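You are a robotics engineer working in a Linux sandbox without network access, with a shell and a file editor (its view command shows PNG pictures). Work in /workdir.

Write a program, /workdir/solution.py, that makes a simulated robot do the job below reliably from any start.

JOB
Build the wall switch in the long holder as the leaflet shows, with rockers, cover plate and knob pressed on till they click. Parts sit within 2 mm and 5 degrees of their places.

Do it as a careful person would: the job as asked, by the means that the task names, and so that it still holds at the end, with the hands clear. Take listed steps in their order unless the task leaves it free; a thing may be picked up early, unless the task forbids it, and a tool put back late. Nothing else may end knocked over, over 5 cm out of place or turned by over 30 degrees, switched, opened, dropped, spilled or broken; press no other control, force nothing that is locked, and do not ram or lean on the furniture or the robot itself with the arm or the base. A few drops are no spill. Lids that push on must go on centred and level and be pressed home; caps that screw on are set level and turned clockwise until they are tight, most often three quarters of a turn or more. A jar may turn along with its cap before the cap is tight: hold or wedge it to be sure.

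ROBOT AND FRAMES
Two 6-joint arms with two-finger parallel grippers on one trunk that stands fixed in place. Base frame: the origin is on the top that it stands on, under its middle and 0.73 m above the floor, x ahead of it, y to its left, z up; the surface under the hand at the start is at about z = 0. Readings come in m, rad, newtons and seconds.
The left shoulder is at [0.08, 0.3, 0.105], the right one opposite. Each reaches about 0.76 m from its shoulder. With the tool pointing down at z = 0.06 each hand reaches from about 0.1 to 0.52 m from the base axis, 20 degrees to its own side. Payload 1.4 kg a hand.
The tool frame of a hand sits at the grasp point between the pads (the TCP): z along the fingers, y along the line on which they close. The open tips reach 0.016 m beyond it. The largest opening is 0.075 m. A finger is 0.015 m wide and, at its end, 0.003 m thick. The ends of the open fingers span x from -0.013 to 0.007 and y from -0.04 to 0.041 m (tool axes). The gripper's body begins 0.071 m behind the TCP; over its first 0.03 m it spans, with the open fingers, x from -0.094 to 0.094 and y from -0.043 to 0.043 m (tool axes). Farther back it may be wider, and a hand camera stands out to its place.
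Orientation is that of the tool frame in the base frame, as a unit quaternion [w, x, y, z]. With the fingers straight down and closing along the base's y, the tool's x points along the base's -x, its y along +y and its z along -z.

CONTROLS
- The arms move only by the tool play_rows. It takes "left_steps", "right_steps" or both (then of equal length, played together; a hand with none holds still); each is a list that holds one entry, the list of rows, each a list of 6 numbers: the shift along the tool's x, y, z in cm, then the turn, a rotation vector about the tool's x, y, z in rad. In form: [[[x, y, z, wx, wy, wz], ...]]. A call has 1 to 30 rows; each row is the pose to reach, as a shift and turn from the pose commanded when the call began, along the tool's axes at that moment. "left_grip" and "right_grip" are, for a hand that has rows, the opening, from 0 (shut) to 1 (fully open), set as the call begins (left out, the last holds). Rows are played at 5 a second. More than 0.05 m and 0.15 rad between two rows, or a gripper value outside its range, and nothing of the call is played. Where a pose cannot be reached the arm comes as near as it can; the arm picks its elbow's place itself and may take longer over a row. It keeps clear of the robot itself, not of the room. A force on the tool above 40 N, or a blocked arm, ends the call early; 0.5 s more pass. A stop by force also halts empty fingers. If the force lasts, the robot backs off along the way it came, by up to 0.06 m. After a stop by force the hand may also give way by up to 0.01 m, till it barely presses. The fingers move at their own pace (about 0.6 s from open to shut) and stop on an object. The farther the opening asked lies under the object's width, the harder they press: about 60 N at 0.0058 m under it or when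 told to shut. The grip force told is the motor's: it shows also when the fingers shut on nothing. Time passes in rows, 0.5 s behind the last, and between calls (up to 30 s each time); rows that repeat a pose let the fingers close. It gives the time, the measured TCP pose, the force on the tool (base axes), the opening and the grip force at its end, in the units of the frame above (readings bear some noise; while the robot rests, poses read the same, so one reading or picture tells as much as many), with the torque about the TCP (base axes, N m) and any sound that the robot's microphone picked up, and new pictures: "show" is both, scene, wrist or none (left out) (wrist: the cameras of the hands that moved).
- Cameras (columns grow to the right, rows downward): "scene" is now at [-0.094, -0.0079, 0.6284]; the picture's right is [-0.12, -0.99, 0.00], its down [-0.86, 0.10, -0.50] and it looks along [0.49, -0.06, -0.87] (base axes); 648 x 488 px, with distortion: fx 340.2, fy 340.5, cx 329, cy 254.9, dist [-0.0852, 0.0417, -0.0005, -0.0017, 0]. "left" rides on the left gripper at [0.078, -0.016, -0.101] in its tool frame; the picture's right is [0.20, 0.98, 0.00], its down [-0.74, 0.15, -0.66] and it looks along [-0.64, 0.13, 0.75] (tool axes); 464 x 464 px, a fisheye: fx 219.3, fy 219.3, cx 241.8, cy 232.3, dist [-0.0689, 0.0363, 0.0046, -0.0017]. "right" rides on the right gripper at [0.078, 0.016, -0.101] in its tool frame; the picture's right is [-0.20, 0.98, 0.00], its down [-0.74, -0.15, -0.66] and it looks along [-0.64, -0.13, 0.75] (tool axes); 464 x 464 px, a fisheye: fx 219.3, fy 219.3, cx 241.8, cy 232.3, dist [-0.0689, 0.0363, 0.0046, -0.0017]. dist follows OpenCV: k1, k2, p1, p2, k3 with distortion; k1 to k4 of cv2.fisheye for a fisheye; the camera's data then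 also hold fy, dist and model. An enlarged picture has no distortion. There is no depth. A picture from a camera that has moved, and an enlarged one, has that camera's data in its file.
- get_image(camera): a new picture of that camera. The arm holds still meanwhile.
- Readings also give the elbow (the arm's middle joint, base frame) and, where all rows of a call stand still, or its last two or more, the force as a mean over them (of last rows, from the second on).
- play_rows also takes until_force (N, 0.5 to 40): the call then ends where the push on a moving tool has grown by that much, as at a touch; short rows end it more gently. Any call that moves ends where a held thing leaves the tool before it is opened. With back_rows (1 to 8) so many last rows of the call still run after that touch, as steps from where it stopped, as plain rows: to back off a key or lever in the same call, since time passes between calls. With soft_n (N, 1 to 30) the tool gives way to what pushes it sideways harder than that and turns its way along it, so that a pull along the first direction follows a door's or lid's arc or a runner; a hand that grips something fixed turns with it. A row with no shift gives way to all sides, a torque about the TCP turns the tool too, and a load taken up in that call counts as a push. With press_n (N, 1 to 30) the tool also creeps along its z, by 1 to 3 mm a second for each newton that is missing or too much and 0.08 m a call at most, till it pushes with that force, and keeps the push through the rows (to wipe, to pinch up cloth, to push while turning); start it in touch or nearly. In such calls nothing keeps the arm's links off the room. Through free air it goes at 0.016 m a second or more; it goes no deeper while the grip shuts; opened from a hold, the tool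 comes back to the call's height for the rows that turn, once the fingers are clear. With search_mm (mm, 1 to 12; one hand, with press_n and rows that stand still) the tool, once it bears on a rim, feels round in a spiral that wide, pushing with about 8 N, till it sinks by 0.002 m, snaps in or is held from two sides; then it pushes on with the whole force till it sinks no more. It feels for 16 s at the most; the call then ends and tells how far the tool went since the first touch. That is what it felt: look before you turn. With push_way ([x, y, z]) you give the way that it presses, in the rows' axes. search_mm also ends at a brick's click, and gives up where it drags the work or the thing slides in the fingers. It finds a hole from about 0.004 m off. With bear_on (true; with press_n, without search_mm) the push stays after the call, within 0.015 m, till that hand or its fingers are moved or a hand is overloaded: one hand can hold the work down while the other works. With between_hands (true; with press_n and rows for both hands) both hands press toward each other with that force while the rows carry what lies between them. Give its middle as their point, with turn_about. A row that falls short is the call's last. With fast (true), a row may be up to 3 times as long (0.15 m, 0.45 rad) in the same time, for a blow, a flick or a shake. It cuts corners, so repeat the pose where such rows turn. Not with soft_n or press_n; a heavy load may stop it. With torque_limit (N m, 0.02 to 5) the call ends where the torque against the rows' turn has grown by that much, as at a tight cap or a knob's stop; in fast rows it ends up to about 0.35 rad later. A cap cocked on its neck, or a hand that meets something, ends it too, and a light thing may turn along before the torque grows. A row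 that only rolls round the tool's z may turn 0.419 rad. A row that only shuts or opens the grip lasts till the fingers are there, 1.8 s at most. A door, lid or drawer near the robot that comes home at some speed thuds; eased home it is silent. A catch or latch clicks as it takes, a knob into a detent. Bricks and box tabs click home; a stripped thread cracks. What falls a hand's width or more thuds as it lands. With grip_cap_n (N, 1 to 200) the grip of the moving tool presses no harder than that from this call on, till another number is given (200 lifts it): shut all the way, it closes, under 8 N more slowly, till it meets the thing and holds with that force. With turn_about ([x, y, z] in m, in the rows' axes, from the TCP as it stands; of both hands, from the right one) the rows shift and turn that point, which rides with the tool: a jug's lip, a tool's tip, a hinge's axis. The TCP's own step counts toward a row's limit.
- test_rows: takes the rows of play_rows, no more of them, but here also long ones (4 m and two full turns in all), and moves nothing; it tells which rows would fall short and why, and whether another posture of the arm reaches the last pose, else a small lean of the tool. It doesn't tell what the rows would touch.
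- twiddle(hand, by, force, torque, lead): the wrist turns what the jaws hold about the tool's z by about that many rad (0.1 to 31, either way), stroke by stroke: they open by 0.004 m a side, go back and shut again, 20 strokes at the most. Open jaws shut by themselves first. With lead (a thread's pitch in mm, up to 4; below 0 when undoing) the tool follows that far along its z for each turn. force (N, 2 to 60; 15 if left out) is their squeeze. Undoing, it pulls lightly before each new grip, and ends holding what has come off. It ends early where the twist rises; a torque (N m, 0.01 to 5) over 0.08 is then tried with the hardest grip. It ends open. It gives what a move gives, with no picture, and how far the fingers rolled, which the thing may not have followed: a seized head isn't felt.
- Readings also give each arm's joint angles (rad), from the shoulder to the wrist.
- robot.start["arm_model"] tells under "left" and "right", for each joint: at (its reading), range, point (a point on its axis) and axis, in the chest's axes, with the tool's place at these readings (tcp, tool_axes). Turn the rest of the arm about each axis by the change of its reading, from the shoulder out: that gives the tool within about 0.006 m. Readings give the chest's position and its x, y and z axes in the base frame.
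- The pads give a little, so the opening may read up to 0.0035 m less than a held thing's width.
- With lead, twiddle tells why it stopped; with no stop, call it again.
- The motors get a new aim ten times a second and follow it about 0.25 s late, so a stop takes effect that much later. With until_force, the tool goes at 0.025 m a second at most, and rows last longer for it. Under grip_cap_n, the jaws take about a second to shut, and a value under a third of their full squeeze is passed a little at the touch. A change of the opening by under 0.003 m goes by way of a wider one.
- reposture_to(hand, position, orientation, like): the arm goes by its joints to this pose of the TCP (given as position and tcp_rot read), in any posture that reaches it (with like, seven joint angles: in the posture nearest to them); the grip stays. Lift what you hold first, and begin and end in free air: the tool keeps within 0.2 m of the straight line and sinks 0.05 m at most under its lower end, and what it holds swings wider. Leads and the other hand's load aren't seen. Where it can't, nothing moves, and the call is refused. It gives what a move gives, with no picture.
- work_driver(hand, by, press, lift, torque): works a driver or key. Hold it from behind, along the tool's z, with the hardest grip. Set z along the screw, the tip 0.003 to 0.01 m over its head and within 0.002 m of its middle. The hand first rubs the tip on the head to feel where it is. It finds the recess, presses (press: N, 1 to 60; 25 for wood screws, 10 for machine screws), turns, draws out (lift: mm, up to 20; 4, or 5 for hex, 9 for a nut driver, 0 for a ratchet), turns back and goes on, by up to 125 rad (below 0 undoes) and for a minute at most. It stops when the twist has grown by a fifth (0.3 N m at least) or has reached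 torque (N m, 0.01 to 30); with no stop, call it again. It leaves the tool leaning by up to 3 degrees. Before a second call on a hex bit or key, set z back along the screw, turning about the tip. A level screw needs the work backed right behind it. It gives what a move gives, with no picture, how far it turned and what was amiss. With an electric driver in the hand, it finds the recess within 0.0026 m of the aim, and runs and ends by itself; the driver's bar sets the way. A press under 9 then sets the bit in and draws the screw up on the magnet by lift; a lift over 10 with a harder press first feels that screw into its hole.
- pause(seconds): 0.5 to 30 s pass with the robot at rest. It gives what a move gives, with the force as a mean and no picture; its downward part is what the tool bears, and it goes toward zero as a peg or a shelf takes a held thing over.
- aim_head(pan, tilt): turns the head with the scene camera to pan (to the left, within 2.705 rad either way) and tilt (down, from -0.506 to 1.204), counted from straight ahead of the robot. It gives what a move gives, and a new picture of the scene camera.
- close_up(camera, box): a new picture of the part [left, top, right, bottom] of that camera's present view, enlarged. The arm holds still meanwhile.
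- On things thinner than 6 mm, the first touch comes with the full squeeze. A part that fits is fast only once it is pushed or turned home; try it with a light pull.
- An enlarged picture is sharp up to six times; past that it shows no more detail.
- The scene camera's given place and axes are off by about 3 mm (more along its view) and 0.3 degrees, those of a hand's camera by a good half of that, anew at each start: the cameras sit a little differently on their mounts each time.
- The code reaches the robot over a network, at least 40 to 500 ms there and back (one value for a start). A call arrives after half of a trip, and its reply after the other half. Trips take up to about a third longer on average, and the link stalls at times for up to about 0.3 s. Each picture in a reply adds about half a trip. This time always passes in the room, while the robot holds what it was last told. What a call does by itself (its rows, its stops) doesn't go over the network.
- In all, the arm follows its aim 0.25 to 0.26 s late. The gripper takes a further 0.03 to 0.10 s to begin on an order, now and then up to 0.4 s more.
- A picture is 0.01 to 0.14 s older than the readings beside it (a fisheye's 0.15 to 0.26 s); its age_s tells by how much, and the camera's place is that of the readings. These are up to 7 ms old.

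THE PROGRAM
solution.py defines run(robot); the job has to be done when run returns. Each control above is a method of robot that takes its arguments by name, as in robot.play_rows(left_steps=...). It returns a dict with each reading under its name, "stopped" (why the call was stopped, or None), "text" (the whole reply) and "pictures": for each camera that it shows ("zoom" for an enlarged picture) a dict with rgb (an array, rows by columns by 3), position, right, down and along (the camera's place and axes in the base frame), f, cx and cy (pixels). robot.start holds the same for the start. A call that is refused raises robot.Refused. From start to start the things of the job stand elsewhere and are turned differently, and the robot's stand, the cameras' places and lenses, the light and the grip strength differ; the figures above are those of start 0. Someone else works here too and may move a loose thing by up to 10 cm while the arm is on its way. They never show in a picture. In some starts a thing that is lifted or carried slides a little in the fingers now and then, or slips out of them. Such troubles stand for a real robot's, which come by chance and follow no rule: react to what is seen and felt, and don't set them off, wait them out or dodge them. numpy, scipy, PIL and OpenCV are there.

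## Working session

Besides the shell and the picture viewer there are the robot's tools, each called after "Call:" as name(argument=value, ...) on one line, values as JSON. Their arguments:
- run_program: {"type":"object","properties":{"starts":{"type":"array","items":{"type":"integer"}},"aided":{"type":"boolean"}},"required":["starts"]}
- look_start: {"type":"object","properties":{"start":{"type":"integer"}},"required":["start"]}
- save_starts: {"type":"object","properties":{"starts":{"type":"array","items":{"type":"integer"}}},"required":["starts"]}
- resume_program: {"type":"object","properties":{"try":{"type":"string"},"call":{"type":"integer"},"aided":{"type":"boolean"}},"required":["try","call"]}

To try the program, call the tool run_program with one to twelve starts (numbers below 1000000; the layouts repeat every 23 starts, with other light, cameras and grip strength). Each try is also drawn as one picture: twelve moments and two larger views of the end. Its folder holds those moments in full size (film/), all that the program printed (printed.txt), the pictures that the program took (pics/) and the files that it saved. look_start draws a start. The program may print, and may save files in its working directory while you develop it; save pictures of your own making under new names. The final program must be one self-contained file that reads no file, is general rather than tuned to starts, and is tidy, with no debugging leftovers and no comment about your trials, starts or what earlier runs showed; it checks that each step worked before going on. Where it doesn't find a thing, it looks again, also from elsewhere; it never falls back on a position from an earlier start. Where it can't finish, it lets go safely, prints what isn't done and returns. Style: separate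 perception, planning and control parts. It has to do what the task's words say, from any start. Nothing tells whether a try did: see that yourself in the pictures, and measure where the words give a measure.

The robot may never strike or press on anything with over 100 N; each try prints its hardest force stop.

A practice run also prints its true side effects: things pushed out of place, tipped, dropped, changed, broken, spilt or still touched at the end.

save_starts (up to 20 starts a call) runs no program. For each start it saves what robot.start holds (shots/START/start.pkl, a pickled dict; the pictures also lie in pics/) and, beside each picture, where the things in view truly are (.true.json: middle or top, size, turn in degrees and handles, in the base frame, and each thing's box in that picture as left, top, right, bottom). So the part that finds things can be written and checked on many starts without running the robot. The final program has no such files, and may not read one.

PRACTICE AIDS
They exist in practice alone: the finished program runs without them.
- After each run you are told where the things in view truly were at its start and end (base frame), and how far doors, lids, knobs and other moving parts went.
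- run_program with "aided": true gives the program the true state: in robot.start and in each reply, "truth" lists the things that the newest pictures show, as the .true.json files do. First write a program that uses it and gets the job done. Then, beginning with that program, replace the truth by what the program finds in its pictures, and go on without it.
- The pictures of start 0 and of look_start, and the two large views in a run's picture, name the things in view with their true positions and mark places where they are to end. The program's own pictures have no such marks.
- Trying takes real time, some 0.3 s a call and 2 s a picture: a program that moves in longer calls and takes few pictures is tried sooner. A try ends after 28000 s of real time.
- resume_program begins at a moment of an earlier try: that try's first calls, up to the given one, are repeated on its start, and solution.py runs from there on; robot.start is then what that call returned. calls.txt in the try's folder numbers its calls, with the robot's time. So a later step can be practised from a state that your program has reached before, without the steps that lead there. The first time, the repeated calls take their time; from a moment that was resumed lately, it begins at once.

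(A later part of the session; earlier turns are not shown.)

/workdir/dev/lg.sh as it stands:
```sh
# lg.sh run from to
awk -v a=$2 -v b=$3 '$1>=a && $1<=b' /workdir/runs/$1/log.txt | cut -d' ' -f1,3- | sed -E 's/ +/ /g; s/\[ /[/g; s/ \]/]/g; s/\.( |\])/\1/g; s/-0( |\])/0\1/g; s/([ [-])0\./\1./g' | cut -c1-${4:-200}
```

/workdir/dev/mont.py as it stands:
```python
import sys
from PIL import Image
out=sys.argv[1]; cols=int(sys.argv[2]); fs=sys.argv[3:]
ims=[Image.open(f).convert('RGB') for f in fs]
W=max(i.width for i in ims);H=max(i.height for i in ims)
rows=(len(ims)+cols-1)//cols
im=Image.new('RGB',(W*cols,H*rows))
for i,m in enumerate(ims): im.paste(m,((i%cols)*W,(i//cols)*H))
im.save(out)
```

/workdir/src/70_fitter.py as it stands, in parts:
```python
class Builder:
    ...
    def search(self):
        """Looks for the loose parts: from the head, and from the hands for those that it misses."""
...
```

```bash
cd /workdir; for s in 59 61; do echo "=== $s"; a=$(grep "== 13" runs/023_start$s/log.txt | cut -d' ' -f1); bash dev/lg.sh 023_start$s $a 9999 150 | grep -v -E "locate|find" | head -70; done
```

```text
=== 59
316 CONFIRM cover plate [.83, .92] [-.1 -.3 .2 -1.2 0 -.2] 
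316 == 13 dimmer knob
316 LEG left knob 416,112 .95 turn 60 lean 0 cant 0 open 37 cost .0 .3s
324 got 19.7 hold [.5 .8 .2 .1 0 -28.6] err [-5.2 8.8 -1.7 -2.6 2.1 .3]
326 bring [.98] hold [0 .7 .6 -.2 .1 -30]
328 watch insert [.97, .77] miss [-1.3 -.8 31.3 .3 1 .4] hold [0 .6 .6 -.4 .1 -30] jump [-.2 .2 0 -.4 .7 .1] Fz .9
330 watch line_up [1.0, .81] miss [.3 .4 13.6 .1 0 -.1] hold [0 .6 .6 -.6 .2 -30] jump [.7 0 -.4 -.1 .3 0] Fz .1
332 watch push_home [.96, .82] miss [.3 .6 10.6 .3 -.1 -.1] hold [-.1 .6 .6 -.5 .2 -30] jump [.2 .5 -.5 0 0 -.1] Fz 6.2
332 PUSH dimmer knob False
334 watch insert [1.0, .81] miss [.5 .8 16.2 .3 -.1 -.1] hold [0 .6 .6 -.5 .1 -30] jump [-.2 .2 .3 0 0 0] Fz -1.4
336 watch line_up [1.0, .82] miss [-.2 0 15.1 -.2 0 .1] hold [-.1 .5 .6 -.6 .2 -30] jump [.1 -.2 -.4 0 0 -.1] Fz .9
338 watch line_up [.99, .82] miss [-.4 -.7 10.8 0 .3 .1] hold [-.1 .5 .6 -.6 .1 -30] jump [.2 0 .1 -.1 .1 0] Fz .8
340 watch line_up [.97, .83] miss [-.2 -.1 11.8 -.2 0 .1] hold [0 .5 .5 -.4 .2 -30] jump [.1 .1 0 0 0 0] Fz .1
342 watch push_home [1.0, .85] miss [-.8 -.3 5.4 -.1 -.1 .1] hold [0 .5 .5 -.4 .1 -30] jump [.2 .1 -.2 -.1 0 -.1] Fz 3.9
344 watch push_home [1.0, .83] miss [-.8 -.2 5.1 .1 -.3 .1] hold [0 .5 .5 -.4 .1 -30] jump [-.1 .3 -.9 -.1 -.2 -.1] Fz 13.1
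346 watch push_home [1.0, .74] miss [-1 -.2 4.7 .7 -.2 0] hold [0 .5 .5 -.4 .1 -30] jump [-.3 .4 -1.3 -.1 -.2 0] Fz 22.8
346 PUSH dimmer knob False
348 watch insert [.99, .65] miss [-.2 .7 10.2 .3 -.1 0] hold [0 .5 .4 -.5 .2 -30] jump [0 .2 .7 -.1 .2 -.1] Fz -1.6
350 watch line_up [.98, .66] miss [.4 -.1 13.8 .2 .2 .3] hold [0 .4 .4 -.6 .2 -30] jump [-.5 -.4 -.3 -.1 0 .1] Fz .6
352 watch line_up [1.0, .69] miss [-.9 .3 12.8 -.1 -.1 0] hold [-.1 .4 .4 -.6 .2 -30] jump [.2 .1 -.3 0 .1 0] Fz .5
354 watch push_home [1.0, .68] miss [-1.3 -.5 5.6 -.3 -.1 .1] hold [0 .4 .4 -.6 .2 -30] jump [.5 .7 -.6 0 .1 -.2] Fz 6.9
356 watch push_home [1.0, .68] miss [-1.3 -.5 5.4 -.2 -.1 .2] hold [0 .4 .4 -.6 .2 -30] jump [.2 .3 -.6 0 .1 -.3] Fz 12.4
358 watch push_home [1.0, .65] miss [-1.4 -.3 5.1 .4 -.2 .1] hold [0 .4 .4 -.5 .1 -30] jump [0 -.1 -1.6 -.1 -.1 -.1] Fz 20.6
358 PUSH dimmer knob False
360 !! SETBACK in watch : the holder cannot be made out from the hand [.98, .54]
361 park [200 180 0 0 0 0] lean -1
363 bring [1.0] hold [-.1 .4 .4 -.4 .1 -30]
368 set down []
368 LEG left knob 200,181 1.00 turn 60 lean 0 cant 0 open 37 cost .0 .5s
376 got 19.1 hold [.4 .7 .5 .1 0 -28.6] err [-5.4 9.7 -.7 -3.3 1.6 .4]
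378 bring [1.0] hold [.1 .7 .7 -.3 .1 -30]
380 watch insert [.99, .56] miss [-.8 -.3 32.4 -.2 1.4 .6] hold [.1 .7 .7 -.5 .2 -30] jump [-.1 -.3 -1 -.3 .8 0] Fz .1
382 watch line_up [.98, .56] miss [-.1 -.2 13.1 -.3 .3 0] hold [.1 .7 .7 -.5 .2 -30] jump [0 .3 .1 -.1 .4 0] Fz 1.6
384 watch push_home [1.0, .65] miss [-.8 -.3 5.9 -.5 .5 .1] hold [.1 .7 .6 -.5 .2 -30] jump [.9 .8 -.5 .1 .3 -.2] Fz 5.4
386 watch push_home [1.0, .66] miss [-.9 -.2 5.7 -.5 .4 .2] hold [.1 .6 .6 -.5 .2 -30] jump [.4 .3 -.9 .2 .1 -.1] Fz 11.2
388 watch push_home [1.0, .63] miss [-.7 -.1 5.5 .1 .4 .3] hold [.1 .6 .6 -.5 .2 -30] jump [.4 .3 -1.5 -.2 .1 -.3] Fz 19.3
388 PUSH dimmer knob False
390 watch insert [.99, .68] miss [-1.1 .1 11.5 -.2 .2 .1] hold [.1 .6 .6 -.6 .2 -30] jump [.3 .4 .6 .2 .1 0] Fz -1.0
392 watch line_up [.99, .56] miss [-.1 -.5 13.3 -.4 .4 .4] hold [.1 .6 .6 -.5 .2 -30] jump [.2 -.4 -.3 0 .2 0] Fz .5
394 watch push_home [1.0, .7] miss [0 -.4 5.1 .1 .4 .4] hold [.1 .6 .6 -.5 .2 -30] jump [.1 .5 0 -.3 .2 -.4] Fz 7.0
396 watch push_home [1.0, .68] miss [0 -.3 5.1 .1 .4 .5] hold [.1 .6 .6 -.5 .2 -30] jump [-.1 -.1 -.5 -.1 .1 0] Fz 10.6
398 watch push_home [1.0, .7] miss [.1 -.2 4.4 .8 .2 .3] hold [.1 .6 .6 -.5 .2 -30] jump [-.3 0 -1.3 -.3 -.2 -.1] Fz 21.2
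398 PUSH dimmer knob False
400 watch insert [1.0, .57] miss [.4 .1 10.1 .4 .3 .2] hold [0 .6 .6 -.6 .2 -30] jump [.1 .3 .9 -.1 .2 0] Fz -1.9
402 !! SETBACK in watch : the holder cannot be made out from the hand [1.0, .55]
403 park [200 180 0 0 0 0] lean -1
405 bring [1.0] hold [0 .5 .5 -.6 .1 -30]
410 set down []
410 LEG left knob 199,181 1.00 turn 60 lean 0 cant 0 open 37 cost .0 .5s
418 got 19.3 hold [.4 .7 .2 -.1 0 -28.5] err [-5.4 10.1 -.7 -3.2 1.6 .4]
420 bring [.99] hold [.1 .7 .4 -.5 .1 -30]
422 watch insert [.99, .68] miss [-1.4 -.6 31.4 .2 .9 .7] hold [.1 .6 .5 -.6 .2 -30] jump [.4 .3 0 -.3 .6 0] Fz -.8
424 watch line_up [1.0, .58] miss [.6 -.6 12.4 -.3 .2 -.1] hold [0 .6 .4 -.7 .2 -30] jump [-.2 -.1 .1 -.2 .4 .1] Fz .9
426 watch line_up [1.0, .63] miss [-.1 .7 11.8 0 .4 .1] hold [0 .6 .4 -.7 .3 -30] jump [-.1 -.1 -.2 -.1 .2 -.1] Fz .9
428 watch push_home [1.0, .63] miss [-.5 -.2 5.1 -.1 .3 .3] hold [0 .6 .4 -.8 .3 -30] jump [.5 1.2 -.5 0 .3 -.3] Fz 6.0
430 watch push_home [1.0, .59] miss [-.6 -.1 5.2 0 .2 .4] hold [0 .5 .4 -.9 .3 -30] jump [.5 .3 -1 0 .1 -.2] Fz 12.6
432 watch push_home [1.0, .62] miss [-.5 0 4.8 .7 .1 .1] hold [0 .5 .4 -.9 .3 -30] jump [0 -.3 -1.2 -.2 .1 0] Fz 20.4
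432 PUSH dimmer knob False
434 watch insert [.99, .72] miss [.8 .6 11.5 .3 .2 0] hold [0 .5 .3 -.9 .3 -30] jump [.1 -.2 .3 0 .2 -.1] Fz -.6
436 watch line_up [.99, .71] miss [0 -1.5 12.7 -.3 .3 .6] hold [0 .5 .3 -.9 .3 -30] jump [0 -.2 .2 -.1 .1 0] Fz .7
438 watch line_up [1.0, .67] miss [-1.2 -.9 11.3 -.3 .2 0] hold [0 .5 .3 -1 .3 -30] jump [.8 .1 -.5 .2 .1 -.2] Fz .9
440 watch line_up [.99, .74] miss [1.2 .8 12.7 .3 -.2 -.1] hold [0 .5 .3 -1 .3 -30] jump [-.3 0 .2 -.1 0 .2] Fz 1.3
442 watch line_up [.99, .56] miss [-.5 .6 12.9 -.1 .1 0] hold [0 .5 .3 -.9 .3 -30] jump [.1 -.1 -.3 0 0 -.2] Fz .6
444 watch push_home [1.0, .66] miss [-1 -.2 5.7 -.4 -.1 0] hold [0 .5 .3 -.9 .3 -30] jump [.8 .5 -.7 .2 .2 -.3] Fz 4.8
446 watch push_home [1.0, .65] miss [-1 -.2 5.5 -.4 -.2 0] hold [0 .5 .3 -.8 .3 -30] jump [.2 .6 -.5 .1 0 -.1] Fz 11.7
448 watch push_home [1.0, .67] miss [-1 -.1 5.3 .2 -.1 -.1] hold [0 .5 .2 -.8 .3 -30] jump [.3 0 -1.6 0 0 0] Fz 19.5
448 PUSH dimmer knob False
450 watch insert [1.0, .58] miss [.1 -.1 11.5 -.2 -.1 -.2] hold [0 .4 .2 -.8 .3 -30] jump [.1 -.3 .2 .1 .1 0] Fz -.3
452 watch line_up [1.0, .69] miss [-2.4 -.5 11.9 -.5 .3 .1] hold [0 .4 .2 -.8 .3 -30] jump [.6 .1 .3 .2 0 0] Fz 1.1
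454 watch line_up [1.0, .57] miss [-.1 -.6 12.1 0 -.1 .3] hold [0 .4 .2 -.9 .3 -30] jump [.1 0 -.1 -.1 .1 -.1] Fz 1.8
=== 61
394 CONFIRM cover plate [.9, .78] [0 -.3 .1 0 .4 -.1] 
394 == 13 dimmer knob
394 LEG left knob 288,-117 .91 turn 150 lean 8 cant 0 open 37 cost 1.4 .6s
404 got 19.7 hold [.4 -.2 -.3 0 -.2 -28.5] err [-1.9 -6.2 5.7 -.3 -1.8 1.3]
406 bring [1.0] hold [.3 -.4 -.3 .1 -.1 -30]
408 watch insert [1.0, .8] miss [2.9 -1.6 33.8 -.3 .2 -.4] hold [.3 -.4 -.3 .1 0 -30] jump [-2.6 -1.9 -1.6 .1 .2 .1] Fz 2.3
410 watch line_up [.97, .85] miss [0 -.5 11.7 -.1 .2 -.1] hold [.3 -.4 -.4 .1 .1 -30] jump [.2 -.2 -.2 -.1 .2 0] Fz .1
412 watch push_home [.97, .88] miss [-.2 -.1 5.4 .2 .1 -.2] hold [.3 -.4 -.4 .1 .2 -30] jump [.1 .2 -.5 -.1 -.1 0] Fz 5.1
414 watch push_home [.97, .87] miss [-.1 0 5 .4 .1 -.2] hold [.3 -.4 -.4 .1 .2 -30] jump [-.1 .2 -.3 0 -.1 .1] Fz 13.5
416 watch push_home [.98, .88] miss [-.2 .3 4.7 .8 .1 -.3] hold [.3 -.4 -.4 .1 .3 -30] jump [-.4 .2 -.8 -.2 -.1 0] Fz 18.1
416 PUSH dimmer knob False
418 watch insert [.96, .89] miss [-.1 .7 13 .1 .4 -.3] hold [.3 -.4 -.4 .1 .2 -30] jump [.1 -.1 .5 -.1 .2 0] Fz -.3
420 watch line_up [.98, .9] miss [-.2 -.8 13.8 .1 -.2 .1] hold [.3 -.4 -.4 0 .1 -30] jump [-.3 -.2 -.3 0 0 0] Fz 2.2
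422 watch line_up [.97, .88] miss [-.1 -.4 12.6 0 .1 .1] hold [.4 -.4 -.4 .1 .2 -30] jump [.2 -.1 0 0 0 0] Fz .3
424 watch push_home [.98, .89] miss [.2 .2 5.2 .3 0 0] hold [.3 -.4 -.5 .2 .3 -30] jump [0 .3 -.2 -.1 -.1 .1] Fz 5.5
426 watch push_home [.96, .87] miss [.3 .4 4.8 .4 -.1 0] hold [.3 -.4 -.5 .2 .3 -30] jump [-.3 .1 -.7 -.1 -.2 .1] Fz 11.5
428 watch push_home [.98, .86] miss [.4 .5 4.5 .8 0 -.2] hold [.3 -.4 -.5 .2 .3 -30] jump [0 .3 -.9 -.3 -.2 0] Fz 21.2
428 PUSH dimmer knob False
430 watch insert [.96, .86] miss [.4 .8 12.4 .6 0 0] hold [.4 -.4 -.5 .1 .3 -30] jump [.1 .4 .4 -.1 .1 0] Fz -.7
432 watch line_up [.98, .87] miss [-.3 -.8 15.2 .1 .1 .2] hold [.4 -.4 -.5 .1 .2 -30] jump [-.5 -.6 -.3 0 -.1 .1] Fz .8
434 watch line_up [.92, .85] miss [-.8 -.7 11.8 -.2 -.2 0] hold [.4 -.4 -.5 .1 .2 -30] jump [-.1 -.2 0 0 0 0] Fz 1.7
436 watch push_home [.98, .85] miss [-.8 -.3 5.2 0 -.3 0] hold [.4 -.4 -.5 .1 .2 -30] jump [.2 .3 -.3 0 -.1 -.2] Fz 5.1
438 watch push_home [.98, .85] miss [-.8 -.2 5 .1 -.3 0] hold [.4 -.4 -.5 .1 .3 -30] jump [-.2 0 -.3 0 -.1 0] Fz 10.3
440 watch push_home [.99, .82] miss [-.6 .1 4.6 .6 -.5 -.1] hold [.4 -.4 -.5 .1 .3 -30] jump [-.5 .2 -.8 -.2 -.3 0] Fz 20.9
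440 PUSH dimmer knob False
442 watch insert [.97, .8] miss [-.9 -.1 14.3 .2 -.2 -.1] hold [.4 -.4 -.5 0 .2 -30] jump [-.1 -.2 .6 0 0 -.1] Fz .2
444 watch line_up [.96, .8] miss [1.2 -1.6 12.7 0 0 .2] hold [.4 -.4 -.5 0 .1 -30] jump [-.1 -.1 -.3 0 0 0] Fz .5
446 watch line_up [.97, .82] miss [.9 .8 12.1 0 -.1 .2] hold [.4 -.5 -.5 0 .1 -30] jump [0 -.1 .4 0 0 0] Fz .9
448 watch line_up [.96, .82] miss [.3 1 11.8 .1 -.1 -.1] hold [.4 -.5 -.5 0 .1 -30] jump [0 .2 -.1 0 0 -.1] Fz 1.8
450 watch line_up [.96, .82] miss [.7 .3 12.1 0 0 0] hold [.4 -.5 -.6 0 .1 -30] jump [-.1 -.3 -.4 0 0 .1] Fz 1.8
452 watch push_home [.97, .84] miss [.4 .1 4.8 .2 0 0] hold [.4 -.4 -.6 .1 .2 -30] jump [.1 .3 -.1 0 -.1 0] Fz 4.9
454 watch push_home [.96, .84] miss [.5 .2 4.5 .3 -.1 -.1] hold [.4 -.4 -.6 .1 .3 -30] jump [0 .5 -.4 -.1 -.2 -.1] Fz 11.2
456 watch push_home [.94, .86] miss [.5 .3 4.1 .6 -.1 -.1] hold [.4 -.4 -.6 .1 .3 -30] jump [-.3 .3 -.5 -.2 -.2 .2] Fz 19.9
456 PUSH dimmer knob False
458 watch insert [.97, .84] miss [1.1 1.1 13.3 .6 -.2 -.4] hold [.5 -.5 -.6 0 .2 -30] jump [0 -.3 .5 -.1 .1 .1] Fz .0
460 watch line_up [.97, .84] miss [0 -.5 13.8 0 .1 .1] hold [.5 -.5 -.6 0 .1 -30] jump [-.3 .1 -.2 -.1 -.1 -.1] Fz .4
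462 watch line_up [.96, .83] miss [.2 .6 13 0 -.3 0] hold [.5 -.5 -.6 0 .1 -30] jump [0 -.1 -.1 0 0 .1] Fz 1.2
464 watch push_home [.97, .84] miss [-.4 .7 4.9 .1 -.4 -.1] hold [.5 -.5 -.6 0 .1 -30] jump [.1 .6 -.2 -.1 -.1 -.1] Fz 4.1
466 watch push_home [.97, .82] miss [-.3 .8 4.8 .3 -.5 -.1] hold [.5 -.5 -.6 0 .1 -30] jump [.1 .5 -.5 -.1 -.1 0] Fz 9.3
468 watch push_home [.98, .8] miss [-.3 .9 4.4 .6 -.4 -.2] hold [.5 -.5 -.6 .1 .2 -30] jump [-.6 .2 -.8 -.2 -.2 0] Fz 19.3
468 PUSH dimmer knob False
470 watch insert [.98, .81] miss [-.3 1.5 13.8 .4 -.5 0] hold [.5 -.5 -.7 0 .1 -30] jump [-.3 -.3 .2 0 0 .1] Fz -.1
472 watch line_up [.96, .8] miss [.3 -1.6 12.8 -.1 .4 .1] hold [.5 -.5 -.7 0 .1 -30] jump [.1 .2 -.2 -.1 0 -.1] Fz 1.2
474 watch line_up [.96, .82] miss [.2 -.5 12.1 .2 -.2 -.1] hold [.5 -.5 -.7 0 0 -30] jump [-.1 .2 0 0 0 0] Fz .8
476 watch push_home [.97, .85] miss [-.2 -.2 4.7 .4 -.2 -.1] hold [.5 -.5 -.7 0 .1 -30] jump [0 .3 -.1 0 -.1 -.1] Fz 4.3
478 watch push_home [.97, .86] miss [-.2 -.1 4.4 .5 -.4 0] hold [.5 -.5 -.7 0 .1 -30] jump [.1 .5 -.5 -.2 -.1 -.1] Fz 13.1
480 watch push_home [.97, .88] miss [-.1 0 4.1 1 -.3 -.1] hold [.6 -.5 -.7 .1 .1 -30] jump [-.5 0 -.6 -.1 -.2 0] Fz 19.9
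480 PUSH dimmer knob False
481 !! SETBACK in insert : the dimmer knob did not go in []
482 park [200 240 0 0 0 30] lean 8
484 bring [1.0] hold [.6 -.5 -.7 0 -.2 -30]
489 set down []
489 LEG left knob 199,240 1.00 turn 60 lean 0 cant 0 open 37 cost .0 .4s
500 got 19.2 hold [0 0 -.5 .2 0 -28.6] err [-8.3 -1.3 1.2 -1.8 -1.6 1.2]
502 bring [1.0] hold [-.3 0 -.4 -.2 0 -30]
504 watch insert [1.0, .76] miss [-.8 -2.5 32.1 -.1 1.2 .4] hold [-.4 0 -.4 -.5 .1 -30] jump [-.7 -1.1 -.7 -.4 .8 0] Fz .7
506 watch line_up [.97, .82] miss [.7 -.4 12.1 -.2 0 0] hold [-.3 0 -.4 -.5 0 -30] jump [.1 .1 .2 -.1 .2 .1] Fz .5
508 watch line_up [.96, .85] miss [-.6 .4 13 -.2 .1 .1] hold [-.3 -.1 -.4 -.4 .1 -30] jump [.1 -.1 -.1 0 0 -.1] Fz .6
510 watch push_home [1.0, .77] miss [-.6 .4 4.4 0 0 0] hold [-.3 -.1 -.5 -.4 .1 -30] jump [.1 .1 -.5 -.1 0 0] Fz 5.9
512 watch push_home [.99, .78] miss [-.6 .4 4.2 .2 0 -.1] hold [-.3 -.1 -.5 -.4 .1 -30] jump [0 .3 -.3 0 -.1 .1] Fz 12.3
514 watch push_home [.99, .77] miss [-.6 .5 4 .6 .1 -.3] hold [-.3 -.1 -.5 -.4 .1 -30] jump [-.3 0 -1.1 -.2 -.1 .2] Fz 19.5
514 PUSH dimmer knob False
516 watch insert [.94, .84] miss [0 1.7 12.5 .3 -.3 -.4] hold [-.3 -.1 -.5 -.5 .1 -30] jump [-.3 -.1 .6 -.1 0 .1] Fz -1.2
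518 watch line_up [.94, .78] miss [.3 -.7 13.8 -.1 .4 0] hold [-.3 -.1 -.5 -.4 .1 -30] jump [-.1 0 -.4 0 0 0] Fz -.2
520 watch line_up [.94, .78] miss [1 -.6 12.7 .1 0 .1] hold [-.3 -.1 -.5 -.4 .1 -30] jump [0 -.1 -.1 0 0 .1] Fz .6
522 watch line_up [1.0, .8] miss [-.7 -1.1 10.7 -.1 -.1 -.1] hold [-.3 -.1 -.6 -.5 0 -30] jump [.1 -.1 .1 0 .1 -.1] Fz .6
524 watch line_up [.96, .83] miss [.3 .8 11.7 0 -.2 -.1] hold [-.4 -.1 -.6 -.3 0 -30] jump [.2 .1 -.1 -.1 0 0] Fz 1.7
526 watch push_home [.98, .8] miss [-.5 .4 4.4 0 -.2 -.1] hold [-.3 -.1 -.6 -.4 0 -30] jump [0 .2 -.3 0 -.1 0] Fz 5.4
528 watch push_home [.99, .81] miss [-.5 .4 4.2 0 -.2 -.1] hold [-.4 -.1 -.6 -.3 0 -30] jump [-.1 .1 -.4 -.1 -.1 0] Fz 11.6
530 watch push_home [.99, .79] miss [-.5 .5 4 .4 -.2 -.3] hold [-.4 -.2 -.6 -.4 0 -30] jump [-.1 0 -1 -.1 -.1 .2] Fz 17.9
```

```bash
cd /workdir; cat > dev/t42.py <<'E'
import glob,re,sys
kind=sys.argv[1]
for f in sorted(sum((glob.glob(f'/workdir/runs/{r}_start*/log.txt') for r in sys.argv[2:]),[])):
    seq=[];out=[]
    for l in open(f):
        if 'watch push_home' in l:
            m=[float(x) for x in re.search(r'miss \[(.*?)\]',l).group(1).split()]; seq.append(f"{m[2]:.1f}")
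        elif 'watch' in l: seq=[]
        elif 'heard' in l: seq.append('*')
        elif 'PUSH' in l:
            if kind in l: out.append(','.join(seq)+('' if 'True' in l else 'x'))
            seq=[]
    if out: print(f.split('/')[3].replace('start',''),' | '.join(out[:2]+['..%d..'%len(out)]+out[-2:] if len(out)>5 else out))
E
python dev/t42.py knob 014 016 018 022 023; echo; python dev/t42.py cover 018 023; echo;  python dev/t42.py rocker 023
```

```text
014_23 *
014_25 *
014_26 *
014_29 *
014_30 *
014_31 11.2x | *
014_33 *
014_34 *
016_36 5.5,*
016_37 *
016_38 *
016_40 10.4x | *
016_41 *
016_42 10.6x | *
016_43 *
016_44 *
016_45 *
016_51 *
018_46 *
018_47 *
018_49 *
018_50 *
018_52 *
018_53 *
018_56 *
018_57 *
022_1 *
022_35 *
022_4 *
022_49 *
022_5 *
023_58 *
023_59 10.6x | 5.4,5.1,4.7x | ..9.. | 4.8,4.6,4.1x | 3.5,*
023_60 *
023_61 5.4,5.0,4.7x | 5.2,4.8,4.5x | ..13.. | 3.9,3.7,3.4x | *
023_63 *
023_64 1.5,*
023_65 *
023_66 *
023_67 *
023_68 *
023_71 *

018_46 *
018_47 16.1x | 3.5,*
018_49 21.1x | 21.5x | 0.4,*
018_50 19.3x | *
018_52 *
018_53 *
018_56 *
018_57 *
023_58 *
023_59 19.5x | *
023_60 8.5x | 2.0,*
023_61 *
023_63 *
023_64 *
023_65 *
023_66 *
023_67 *
023_68 *
023_71 *

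023_58 * | * | *
023_59 * | * | *
023_60 * | * | *
023_61 * | * | *
023_63 * | * | *
023_64 * | * | *
023_65 * | * | *
023_66 * | * | *
023_67 * | * | *
023_68 * | * | *
023_71 * | * | *
```

```bash
cd /workdir; bash dev/lg.sh 023_start61 560 999 150 | grep -E "LEG|PUSH|push_home|CONF|#" | tail -14; bash dev/lg.sh 023_start59 455 999 150 | grep -E "LEG|PUSH|push_home|CONF|#" | tail -14; grep -h "LEG.*knob" runs/023_start*/log.txt | grep -v RELAY | cut -c1-100; python dev/mont.py dev/m.png 3 runs/023_start59/dbg/{340,346,360}.jpg runs/023_start61/dbg/{410,416,514}.jpg
```

```text
562 watch push_home [.98, .81] miss [-.4 .6 4.3 -.1 -.1 -.1] hold [-.4 -.3 -.9 -.2 0 -30] jump [.2 .4 -.6 0 0 -.1] Fz 5.0
564 watch push_home [.99, .81] miss [-.4 .6 4 -.1 -.1 -.2] hold [-.4 -.3 -.9 -.2 0 -30] jump [-.1 .1 -.4 .1 -.1 .2] Fz 11.2
566 watch push_home [.99, .79] miss [-.5 .7 3.9 .3 -.1 -.3] hold [-.4 -.3 -.9 -.2 0 -30] jump [-.2 -.1 -1.1 -.1 -.1 0] Fz 20.5
566 PUSH dimmer knob False
576 watch push_home [.97, .85] miss [0 -.3 3.9 .2 0 0] hold [-.4 -.4 -1 -.2 0 -30] jump [.1 .4 -.2 0 0 -.1] Fz 4.0
578 watch push_home [.96, .85] miss [0 -.3 3.7 .2 .1 0] hold [-.4 -.4 -1 -.2 0 -30] jump [0 .3 -.4 -.1 0 0] Fz 11.6
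580 watch push_home [.99, .88] miss [0 -.2 3.4 .8 .1 -.2] hold [-.4 -.4 -1 -.2 0 -30] jump [-.4 .1 -1 -.2 -.2 0] Fz 21.8
580 PUSH dimmer knob False
589 LEG left knob 200,240 1.00 turn 90 lean 0 cant 0 open 37 cost .0 .4s
608 # heard: snap
608 PUSH dimmer knob True
611 CONFIRM dimmer knob [.81, .94] [0 -.2 -.4 -1.2 .1 0] 
456 watch push_home [.98, .73] miss [0 0 4.8 .5 -.1 .3] hold [0 .4 .2 -.8 .3 -30] jump [-.1 .1 -.3 -.4 .1 0] Fz 5.8
458 watch push_home [.98, .74] miss [.1 0 4.6 .6 -.1 .2] hold [0 .4 .2 -.8 .3 -30] jump [-.1 .1 -.3 0 0 0] Fz 10.6
460 watch push_home [.99, .66] miss [0 .2 4.1 1.1 -.3 .1] hold [0 .4 .1 -.8 .3 -30] jump [-.2 .2 -1 -.3 -.2 0] Fz 20.6
460 PUSH dimmer knob False
468 watch push_home [.96, .73] miss [1.1 -.5 3.5 .1 0 0] hold [0 .4 .1 -.8 .3 -30] jump [.2 .3 -.5 -.2 .1 -.2] Fz 3.9
469 # heard: snap
469 PUSH dimmer knob True
472 CONFIRM dimmer knob [.6, .97] [.6 -.8 0 -.3 1.3 0] 
413 710.2 LEG right knob 242,-287 0.86 turn 90 lean -0 cant 0 open 37 cost 0.0 0.3s
316 573.1 LEG left knob 416,112 0.95 turn 60 lean -0 cant 0 open 37 cost 0.0 0.3s
368 659.8 LEG left knob 200,181 1.00 turn 60 lean -0 cant 0 open 37 cost 0.0 0.5s
410 730.2 LEG left knob 199,181 1.00 turn 60 lean -0 cant 0 open 37 cost 0.0 0.5s
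333 644.9 LEG right knob 177,22 1.00 turn 0 lean -0 cant 0 open 37 cost 0.0 0.6s
394 881.0 LEG left knob 288,-117 0.91 turn 150 lean 8 cant 0 open 37 cost 1.4 0.6s
489 1040.5 LEG left knob 199,240 1.00 turn 60 lean -0 cant 0 open 37 cost 0.0 0.4s
589 1208.6 LEG left knob 200,240 1.00 turn 90 lean -0 cant 0 open 37 cost 0.0 0.4s
331 556.9 LEG right knob 356,-118 0.85 turn 120 lean 16 cant 0 open 37 cost 1.6 0.4s
372 814.5 LEG right knob 241,92 0.86 turn 150 lean -0 cant 0 open 37 cost 0.0 0.7s
388 716.8 LEG left knob 221,-87 0.99 turn 0 lean -0 cant 0 open 37 cost 0.0 0.6s
327 675.7 LEG left knob 179,-7 1.00 turn 0 lean -0 cant 0 open 37 cost 0.0 0.6s
346 574.2 LEG right knob 205,-136 0.95 turn 120 lean -0 cant 0 open 37 cost 0.0 0.6s
415 730.6 LEG left knob 106,-110 1.00 turn 0 lean -0 cant 0 open 37 cost 0.0 0.6s
378 935.9 LEG right knob 158,-223 1.00 turn 150 lean -0 cant 0 open 37 cost 1.9 0.3s
399 988.2 LEG right knob 179,-199 1.00 turn 120 lean -0 cant 0 open 37 cost 0.0 0.4s
```

View /workdir/dev/m.png

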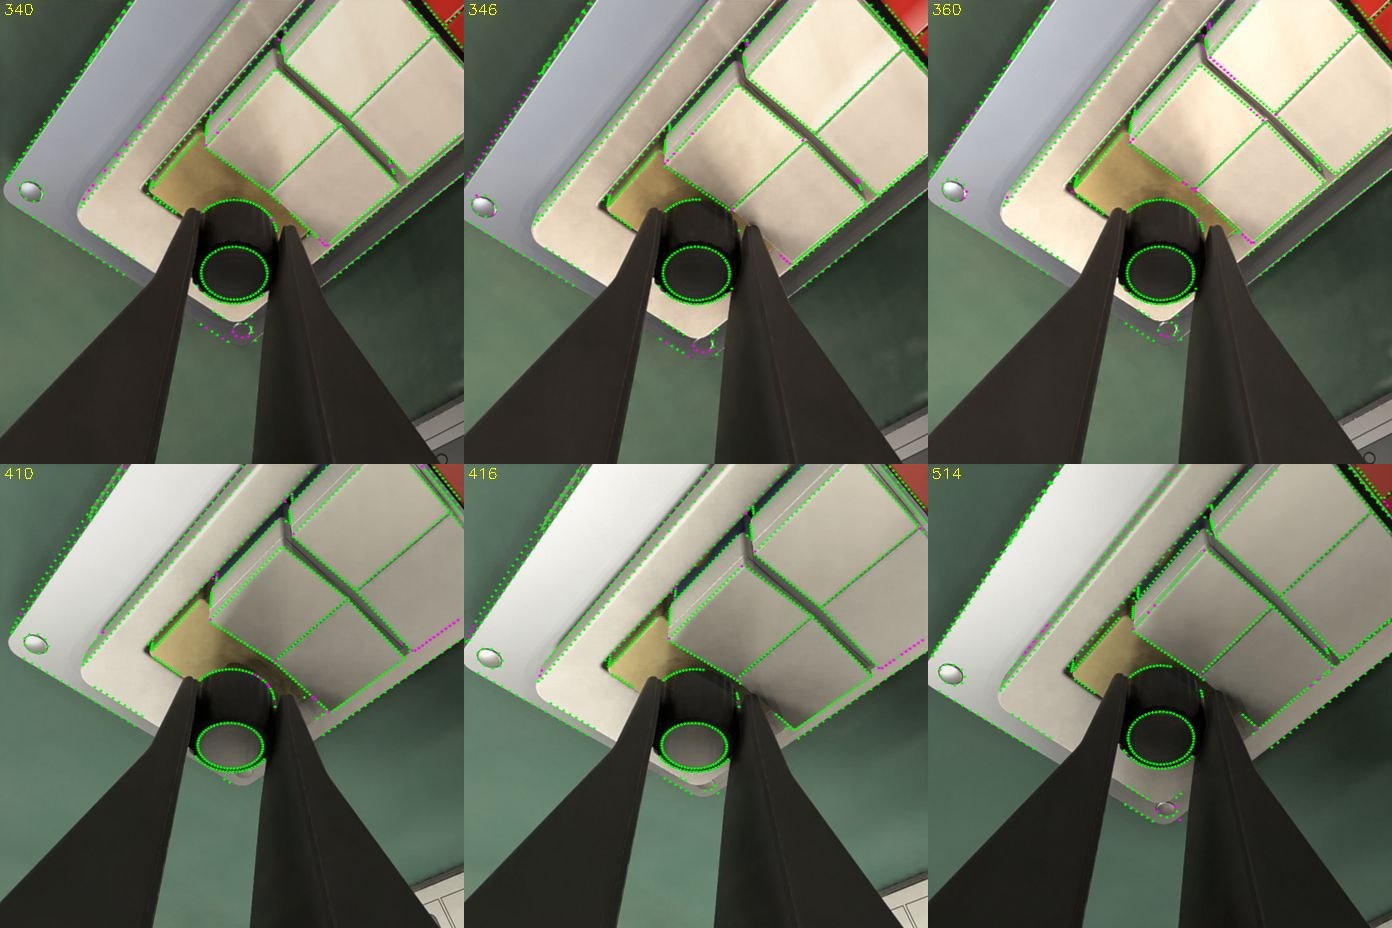

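```bash
cd /workdir; for s in 60 68 71; do echo "=== $s"; for n in $(grep "SETBACK" runs/023_start$s/log.txt | cut -d' ' -f1); do k=8; [ $s = 68 ] && k=45; bash dev/lg.sh 023_start$s $((n-k)) $((n+1)) 140 | grep -v -E "find|watch insert"; echo; done; done
```

```text
=== 60
55 bring [.91] hold [-.6 .1 1 .3 .3 .1]
59 watch line_up [.82, .82, .82, .89] miss [.9 .6 13.8 -.1 .4 -.2] hold [-.4 .2 1 .3 -.3 0] jump [.4 .5 -.3 0 -.1 0] Fz .6
61 watch line_up [.8, .8, .8, .87] miss [-.3 .5 11.7 .2 .4 -.1] hold [-.4 .2 1 .3 -.5 .1] jump [0 -.1 .3 .1 0 .1] Fz .9
63 !! SETBACK in watch : the switch body cannot be made out in the fingers [.63, .69, .7]
64 park [200 140 0 0 0 30] lean 1

=== 68
226 watch line_up [.88, .83] miss [-.2 -1.6 8 -.1 .3 -.3] hold [.8 .1 3.1 .1 -.9 0] jump [-.3 0 -.2 .2 .1 .1] Fz .3
228 watch line_up [.84, .81] miss [-.2 -.3 7.4 0 .3 0] hold [.8 .1 3.1 .1 -1 0] jump [.3 .1 .1 .1 .1 -.1] Fz .6
230 watch push_home [.95, .81] miss [0 .5 4.9 .1 -.1 .2] hold [.7 .1 3.2 .1 -.7 .1] jump [0 -.2 -.3 .1 .1 0] Fz 4.3
230 PUSH contact slider False
234 watch line_up [.92, .84] miss [.7 -.6 9.7 -.3 .4 0] hold [.8 .1 3.1 .2 -.9 .1] jump [-.1 -.2 -.2 0 .1 0] Fz .6
236 watch line_up [.87, .83] miss [-.4 -.2 8.1 0 0 -.1] hold [.8 .1 3.1 .1 -.9 0] jump [-.1 -.3 .1 .1 0 0] Fz .2
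238 watch push_home [.96, .83] miss [-.3 -.1 4.9 .1 -.4 0] hold [.7 .1 3.2 .2 -.6 .1] jump [0 0 -.6 0 -.1 0] Fz 6.3
238 PUSH contact slider False
242 watch line_up [.87, .84] miss [-1 -.7 9.6 -.3 0 0] hold [.8 .1 3.1 .1 -.9 0] jump [.1 -.1 -.2 .1 0 .1] Fz .4
244 watch line_up [.86, .83] miss [.1 1 8.6 .1 .2 0] hold [.8 .1 3.1 .1 -1 0] jump [0 .1 0 0 0 0] Fz 1.9
246 watch line_up [.88, .82] miss [-.9 .2 8.3 -.1 -.2 0] hold [.8 .1 3.1 .1 -.9 0] jump [0 .2 -.1 0 0 .1] Fz 1.0
248 watch push_home [.97, .83] miss [-.7 .3 4.8 -.2 -.7 .1] hold [.7 .1 3.2 .2 -.6 .1] jump [-.1 -.2 -.3 0 -.1 0] Fz 4.6
248 PUSH contact slider False
252 watch line_up [.94, .85] miss [1.3 -.3 9.5 -.2 0 0] hold [.8 .1 3.1 .2 -.9 .1] jump [-.1 .2 -.5 0 -.1 0] Fz .2
254 watch push_home [.84, .83] miss [1.4 .2 5.8 -.2 0 0] hold [.8 .1 3.1 .2 -1.1 .1] jump [-.3 .3 -.2 -.1 -.1 0] Fz 4.3
254 PUSH contact slider False
258 watch line_up [.94, .84] miss [.2 .5 10.4 -.2 -.2 .2] hold [.8 .1 3.1 .2 -1.1 .1] jump [-.5 -.2 -.2 .1 -.1 .1] Fz 1.7
260 watch line_up [.87, .81] miss [-.5 .8 7.8 .3 0 0] hold [.8 .1 3.1 .1 -1 0] jump [.3 .2 0 0 0 0] Fz 1.1
262 watch push_home [.97, .82] miss [-.3 .7 5 .1 -.5 .1] hold [.8 .1 3.2 .2 -.7 .1] jump [-.3 -.2 -.1 0 -.2 0] Fz 5.1
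262 PUSH contact slider False
266 watch line_up [.9, .84] miss [.7 -1.5 11.2 .1 .1 -.1] hold [.8 .1 3.1 .1 -.9 0] jump [0 .1 -.6 0 0 0] Fz .5
268 watch line_up [.9, .83] miss [-.5 -.2 7.4 .3 .1 -.1] hold [.8 .1 3.1 .1 -.9 0] jump [0 0 0 .1 -.1 0] Fz .0
270 watch push_home [.97, .82] miss [-.5 -.1 4.9 .1 -.3 .1] hold [.8 .1 3.1 .2 -.7 .2] jump [-.1 -.1 .1 0 -.1 0] Fz 4.0
270 PUSH contact slider False
271 !! SETBACK in insert : the contact slider did not go in []
272 park [200 220 0 0 0 60] lean 17

=== 71
37 locate [.95] miss [-.9 -.1 26.8 .2 .2 .1] moved [.6 .2 -.1] jump [.4 .2 -.2 -.2 0 0]
39 locate [.97] miss [0 -.9 -.7 .1 -.1 .2] moved [.1 .3 0] jump [.5 .1 .1 -.1 .1 0]
41 got 53.4 hold [-.6 0 .8 0 .1 0] err [7.1 8.4 3.4 -2.9 .9 2.9]
43 bring [.97] hold [-.1 -.1 1.2 -.2 0 0]
44 !! SETBACK in watch : the switch frame is not in the fingers []

384 locate [.95] miss [3.3 -1.5 -1 .3 -.1 0] moved [-1.9 1 .2] jump [-.6 .6 .3 -.1 -.1 .1]
386 locate [.98] miss [-.4 -.7 -.5 -.3 .3 -.5] moved [-.4 .4 .3] jump [.1 -.4 .5 .1 0 .1]
388 got 19.8 hold [.3 -.2 .6 -.1 -.3 -28.6] err [2.7 2.1 .2 1 1.1 2.9]
390 # right hand out of reach, approached as far as the arm can: row 3 (row 3: joint 6 at its end (1 is at the shoulder); short by .005 m an
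391 bring [.98] hold [.5 0 .7 -.2 -.8 -30]
391 !! SETBACK in insert : the dimmer knob has shifted too far in the fingers []
392 park [180 -200 0 0 0 0] lean -1
```

```bash
cd /workdir; bash dev/lg.sh 023_start68 208 226 140 | grep -v -E "find";  python dev/mont.py dev/m.png 3 runs/023_start68/dbg/{218,220,222,230}.jpg runs/023_start60/dbg/{061,063}.jpg
```

```text
210 CONFIRM contact slider [.76, .93] [.1 -.5 .1 .2 -1.1 .6] 
210 == 8 contact slider
210 LEG left slider 354,-80 .92 turn 0 lean 16 cant 0 open 44 cost 1.6 .1s
212 locate [.95] miss [5.2 3.2 80.6 .5 -.6 -.5] moved [-1.7 -.7 .4] jump [3 -1.4 .1 .2 .7 .1]
214 locate [.94] miss [2.6 .5 25.5 -.2 .3 -.3] moved [-2.6 -.2 .5] jump [-.3 -.1 0 -.1 -.1 .1]
216 locate [.93] miss [-1.4 .2 2 .1 .4 0] moved [-1.9 .6 .2] jump [-1.9 -.1 .9 .2 -.5 -.1]
218 locate [.94] miss [-.9 -.2 .5 -.1 .3 .1] moved [-.7 -.1 -.2] jump [-1.3 .1 .4 -.1 -.4 0]
220 got 26.8 hold [.6 0 1.2 0 -.4 0] err [-6.2 2.2 2.3 1.6 -2.3 .5]
222 bring [.98] hold [.8 .1 3.1 .3 -.7 0]
224 watch insert [.97, .83] miss [.2 -1.7 28.6 -.4 -.4 -.8] hold [.8 .1 3.1 .2 -.7 .1] jump [-.1 1.3 -1.6 .3 -.7 .4] Fz .5
226 watch line_up [.88, .83] miss [-.2 -1.6 8 -.1 .3 -.3] hold [.8 .1 3.1 .1 -.9 0] jump [-.3 0 -.2 .2 .1 .1] Fz .3Traceback (most recent call last):
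  File "/workdir/dev/mont.py", line 4, in <module>
    ims=[Image.open(f).convert('RGB') for f in fs]
         ~~~~~~~~~~^^^
    fp = builtins.open(filename, "rb")
FileNotFoundError: [Errno 2] No such file or directory: 'runs/023_start68/dbg/220.jpg'
```

View /workdir/dev/m.png

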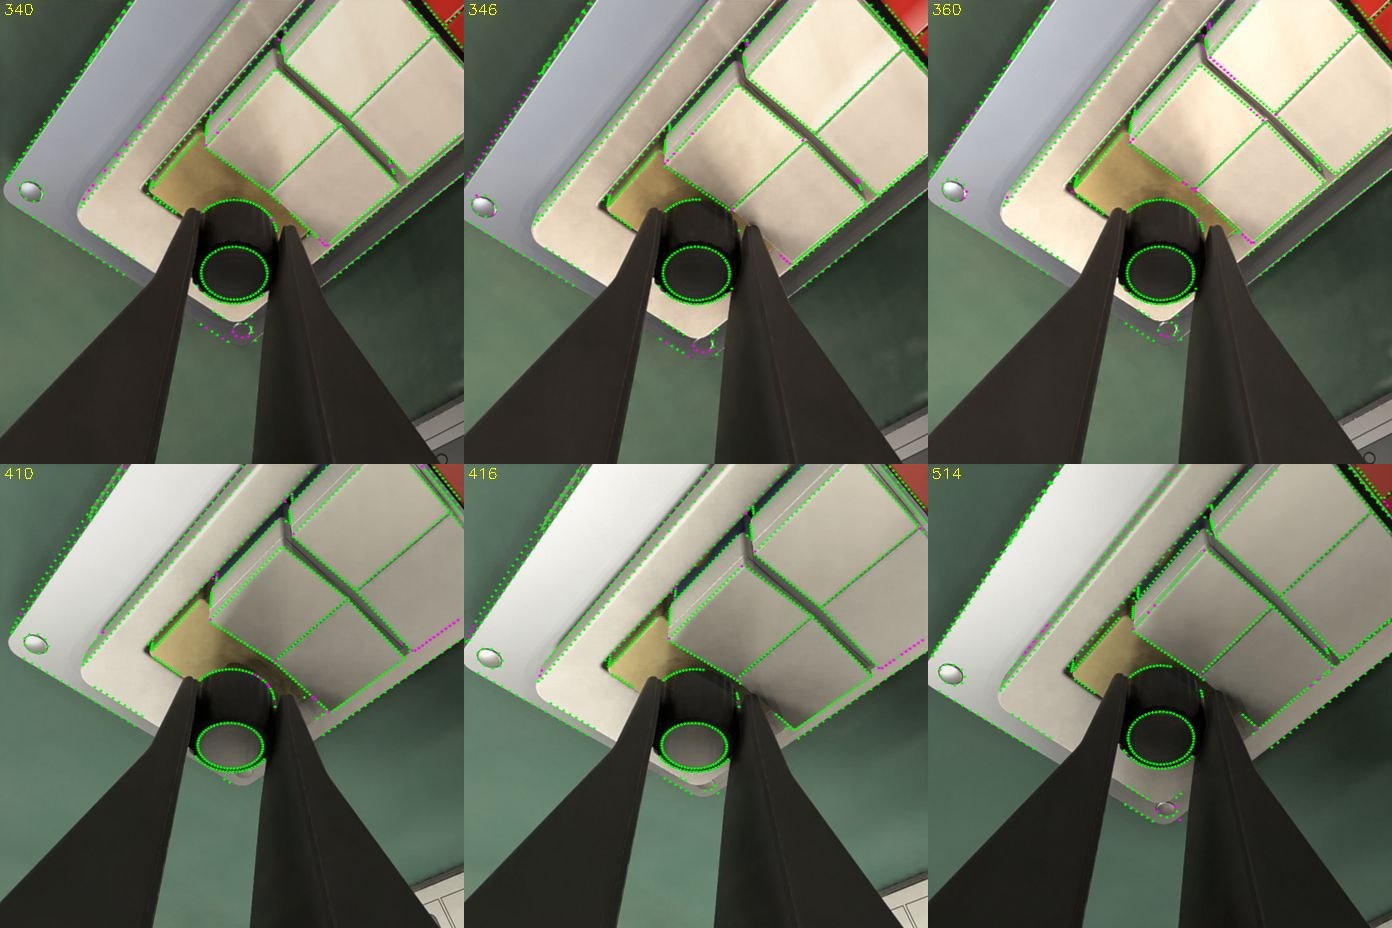

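```bash
cd /workdir; python dev/mont.py dev/m.png 3 runs/023_start68/dbg/{218,222,230,254}.jpg runs/023_start60/dbg/{061,063}.jpg; bash dev/lg.sh 023_start68 271 305 140 | grep -v -E "find"; grep fingers runs/023_start68/log.txt; grep -E "got|bring" runs/023_start68/log.txt | cut -c1-100 | sed -E 's/ +/ /g' | head -24
```

```text
271 !! SETBACK in insert : the contact slider did not go in []
272 park [200 220 0 0 0 60] lean 17
274 bring [.97] hold [.7 .1 3.1 .2 -.5 .1]
279 set down []
279 LEG left slider 200,220 1.00 turn 0 lean 0 cant 0 open 44 cost .0 .1s
281 locate [.88] miss [.3 .6 82.4 0 -1.1 -.1] moved [2.1 -.3 .3] jump [1.4 .4 -.8 -.1 .6 .1]
283 locate [.98] miss [1.2 .4 23.7 .2 -.4 -.2] moved [-.3 .2 0] jump [1.2 -.7 .8 .1 .4 0]
285 locate [.96] miss [-.3 .2 -.8 0 .1 -.3] moved [0 .2 .2] jump [.5 -.6 .7 .1 .2 0]
287 got 27.0 hold [.3 0 1.3 0 -.2 0] err [1.1 5.9 -.1 -1.3 -1.2 .5]
289 bring [.96] hold [.4 -.1 1.2 .1 -.7 0]
291 watch insert [.83, .88] miss [.2 0 27.1 -.7 .4 .9] hold [.5 0 1.2 .1 -1.4 0] jump [-2.3 1.6 -1 .5 -.5 .2] Fz .0
293 watch line_up [.95, .89] miss [-.7 -.2 9 -.3 .4 .1] hold [.6 0 1.2 .1 -1.7 -.1] jump [.6 -.3 -.2 .2 0 0] Fz .2
295 watch line_up [.96, .9] miss [1.1 .4 8.8 .1 .2 0] hold [.6 0 1.2 .1 -1.9 -.1] jump [.2 0 -.4 0 -.1 0] Fz .4
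297 watch line_up [.95, .9] miss [-.3 1.5 8.5 .1 0 .1] hold [.6 0 1.2 0 -1.9 -.1] jump [.1 0 0 0 0 -.1] Fz 1.3
299 watch line_up [.95, .89] miss [-.7 -.5 7.4 -.1 0 0] hold [.6 0 1.2 .1 -1.9 -.1] jump [.1 -.1 .1 .1 0 .1] Fz .7
301 watch push_home [.81, .85] miss [-.6 -.5 2.4 0 -.4 0] hold [.6 0 1.2 0 -1.6 0] jump [.2 .2 -.2 .1 -.1 .1] Fz 5.8
303 watch push_home [.83, .85] miss [-.6 -.5 2.3 0 -.7 0] hold [.5 0 1.3 .1 -1.4 0] jump [0 .1 -.3 0 -.1 0] Fz 10.0
303 PUSH contact slider True
2 1.6 fingers left None [  80.59  -15.66 -101.6 ] [0.98]
4 3.7 fingers right None [ 77.77  16.23 -98.31] [0.93]
34 51.9 got 53.2 hold [ 0.8 -0. 0.1 -0. -0.4 0. ] err [-9.4 7. -0. 0. -3.3 0.3]
36 56.0 bring [0.94] hold [ 0.9 -0. -0.1 -0.2 -0.4 0.1]
65 101.0 got 39.1 hold [-0.3 -0. 0.2 0. 0. 0. ] err [ 1.3 4.6 0.8 -2.2 -0.4 0.2]
69 115.3 bring [1.0] hold [-0.7 0.1 0.8 0. 0.2 0.1]
89 149.0 got 39.1 hold [-0.1 -0. -0.2 0. 0.5 0. ] err [-2.4 -1.4 2.7 1.3 -1.7 0.3]
91 152.5 bring [0.94] hold [-0.5 0. 0.3 0.2 0.7 -0. ]
114 202.3 got 21.8 hold [ 4.1 -0.8 0.7 0.2 -19.6 0. ] err [-6.2 2.8 3.5 1.1 -0.8 -2.2]
116 206.5 bring [0.56, 0.56, 0.56] hold [ 4.1 -0.8 0.7 0.2 -19.6 0. ]
131 244.0 got 39.4 hold [ 0.9 -0. 0.6 -0. -0.1 0. ] err [-2.6 4.3 2.5 -1.2 -1.9 0.2]
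133 246.5 bring [0.94] hold [ 0.7 -0. 0.9 0. 0.2 -0. ]
150 274.6 got 38.8 hold [-0.5 0. 0.3 -0. -0.6 -0. ] err [-4.4 -3.2 -1. 2. -0.1 0.4]
152 279.3 bring [0.96] hold [-0.1 -0. 0.8 0.3 -0.5 -0.4]
171 308.8 got 27.2 hold [-0.7 -0. 1.2 -0. 0.4 0. ] err [-1.2 2. 2.7 0.8 -1.1 0.3]
174 318.1 bring [0.95] hold [-0.7 0.1 1.3 -0.1 -0.7 -0.1]
199 357.6 got 26.8 hold [-1.1 -0. 0.5 -0. 0.6 -0. ] err [-0.4 -1.1 1.1 2.2 0.9 0.2]
201 362.1 bring [0.96] hold [-0.7 -0.1 0.1 -0. -0.2 -0.1]
220 391.5 got 26.8 hold [ 0.6 -0. 1.2 -0. -0.4 -0. ] err [-6.2 2.2 2.3 1.6 -2.3 0.5]
222 394.8 bring [0.98] hold [ 0.8 0.1 3.1 0.3 -0.7 0. ]
274 470.3 bring [0.97] hold [ 0.7 0.1 3.1 0.2 -0.5 0.1]
287 491.9 got 27.0 hold [ 0.3 -0. 1.3 0. -0.2 0. ] err [ 1.1 5.9 -0.1 -1.3 -1.2 0.5]
289 494.8 bring [0.96] hold [ 0.4 -0.1 1.2 0.1 -0.7 -0. ]
319 554.0 got 39.4 hold [-0.1 0. 0.6 0. -0. 0. ] err [-6.4 -7.5 -1.7 1.3 1. -1.7]
321 558.5 bring [0.91] hold [ 0.6 0.1 1.5 0.2 -1.1 -0.2]
340 596.7 got 39.4 hold [-0.2 0. -0.1 0. -0.1 0. ] err [-1.6 -2.6 0.5 2.1 0.6 0.4]
```

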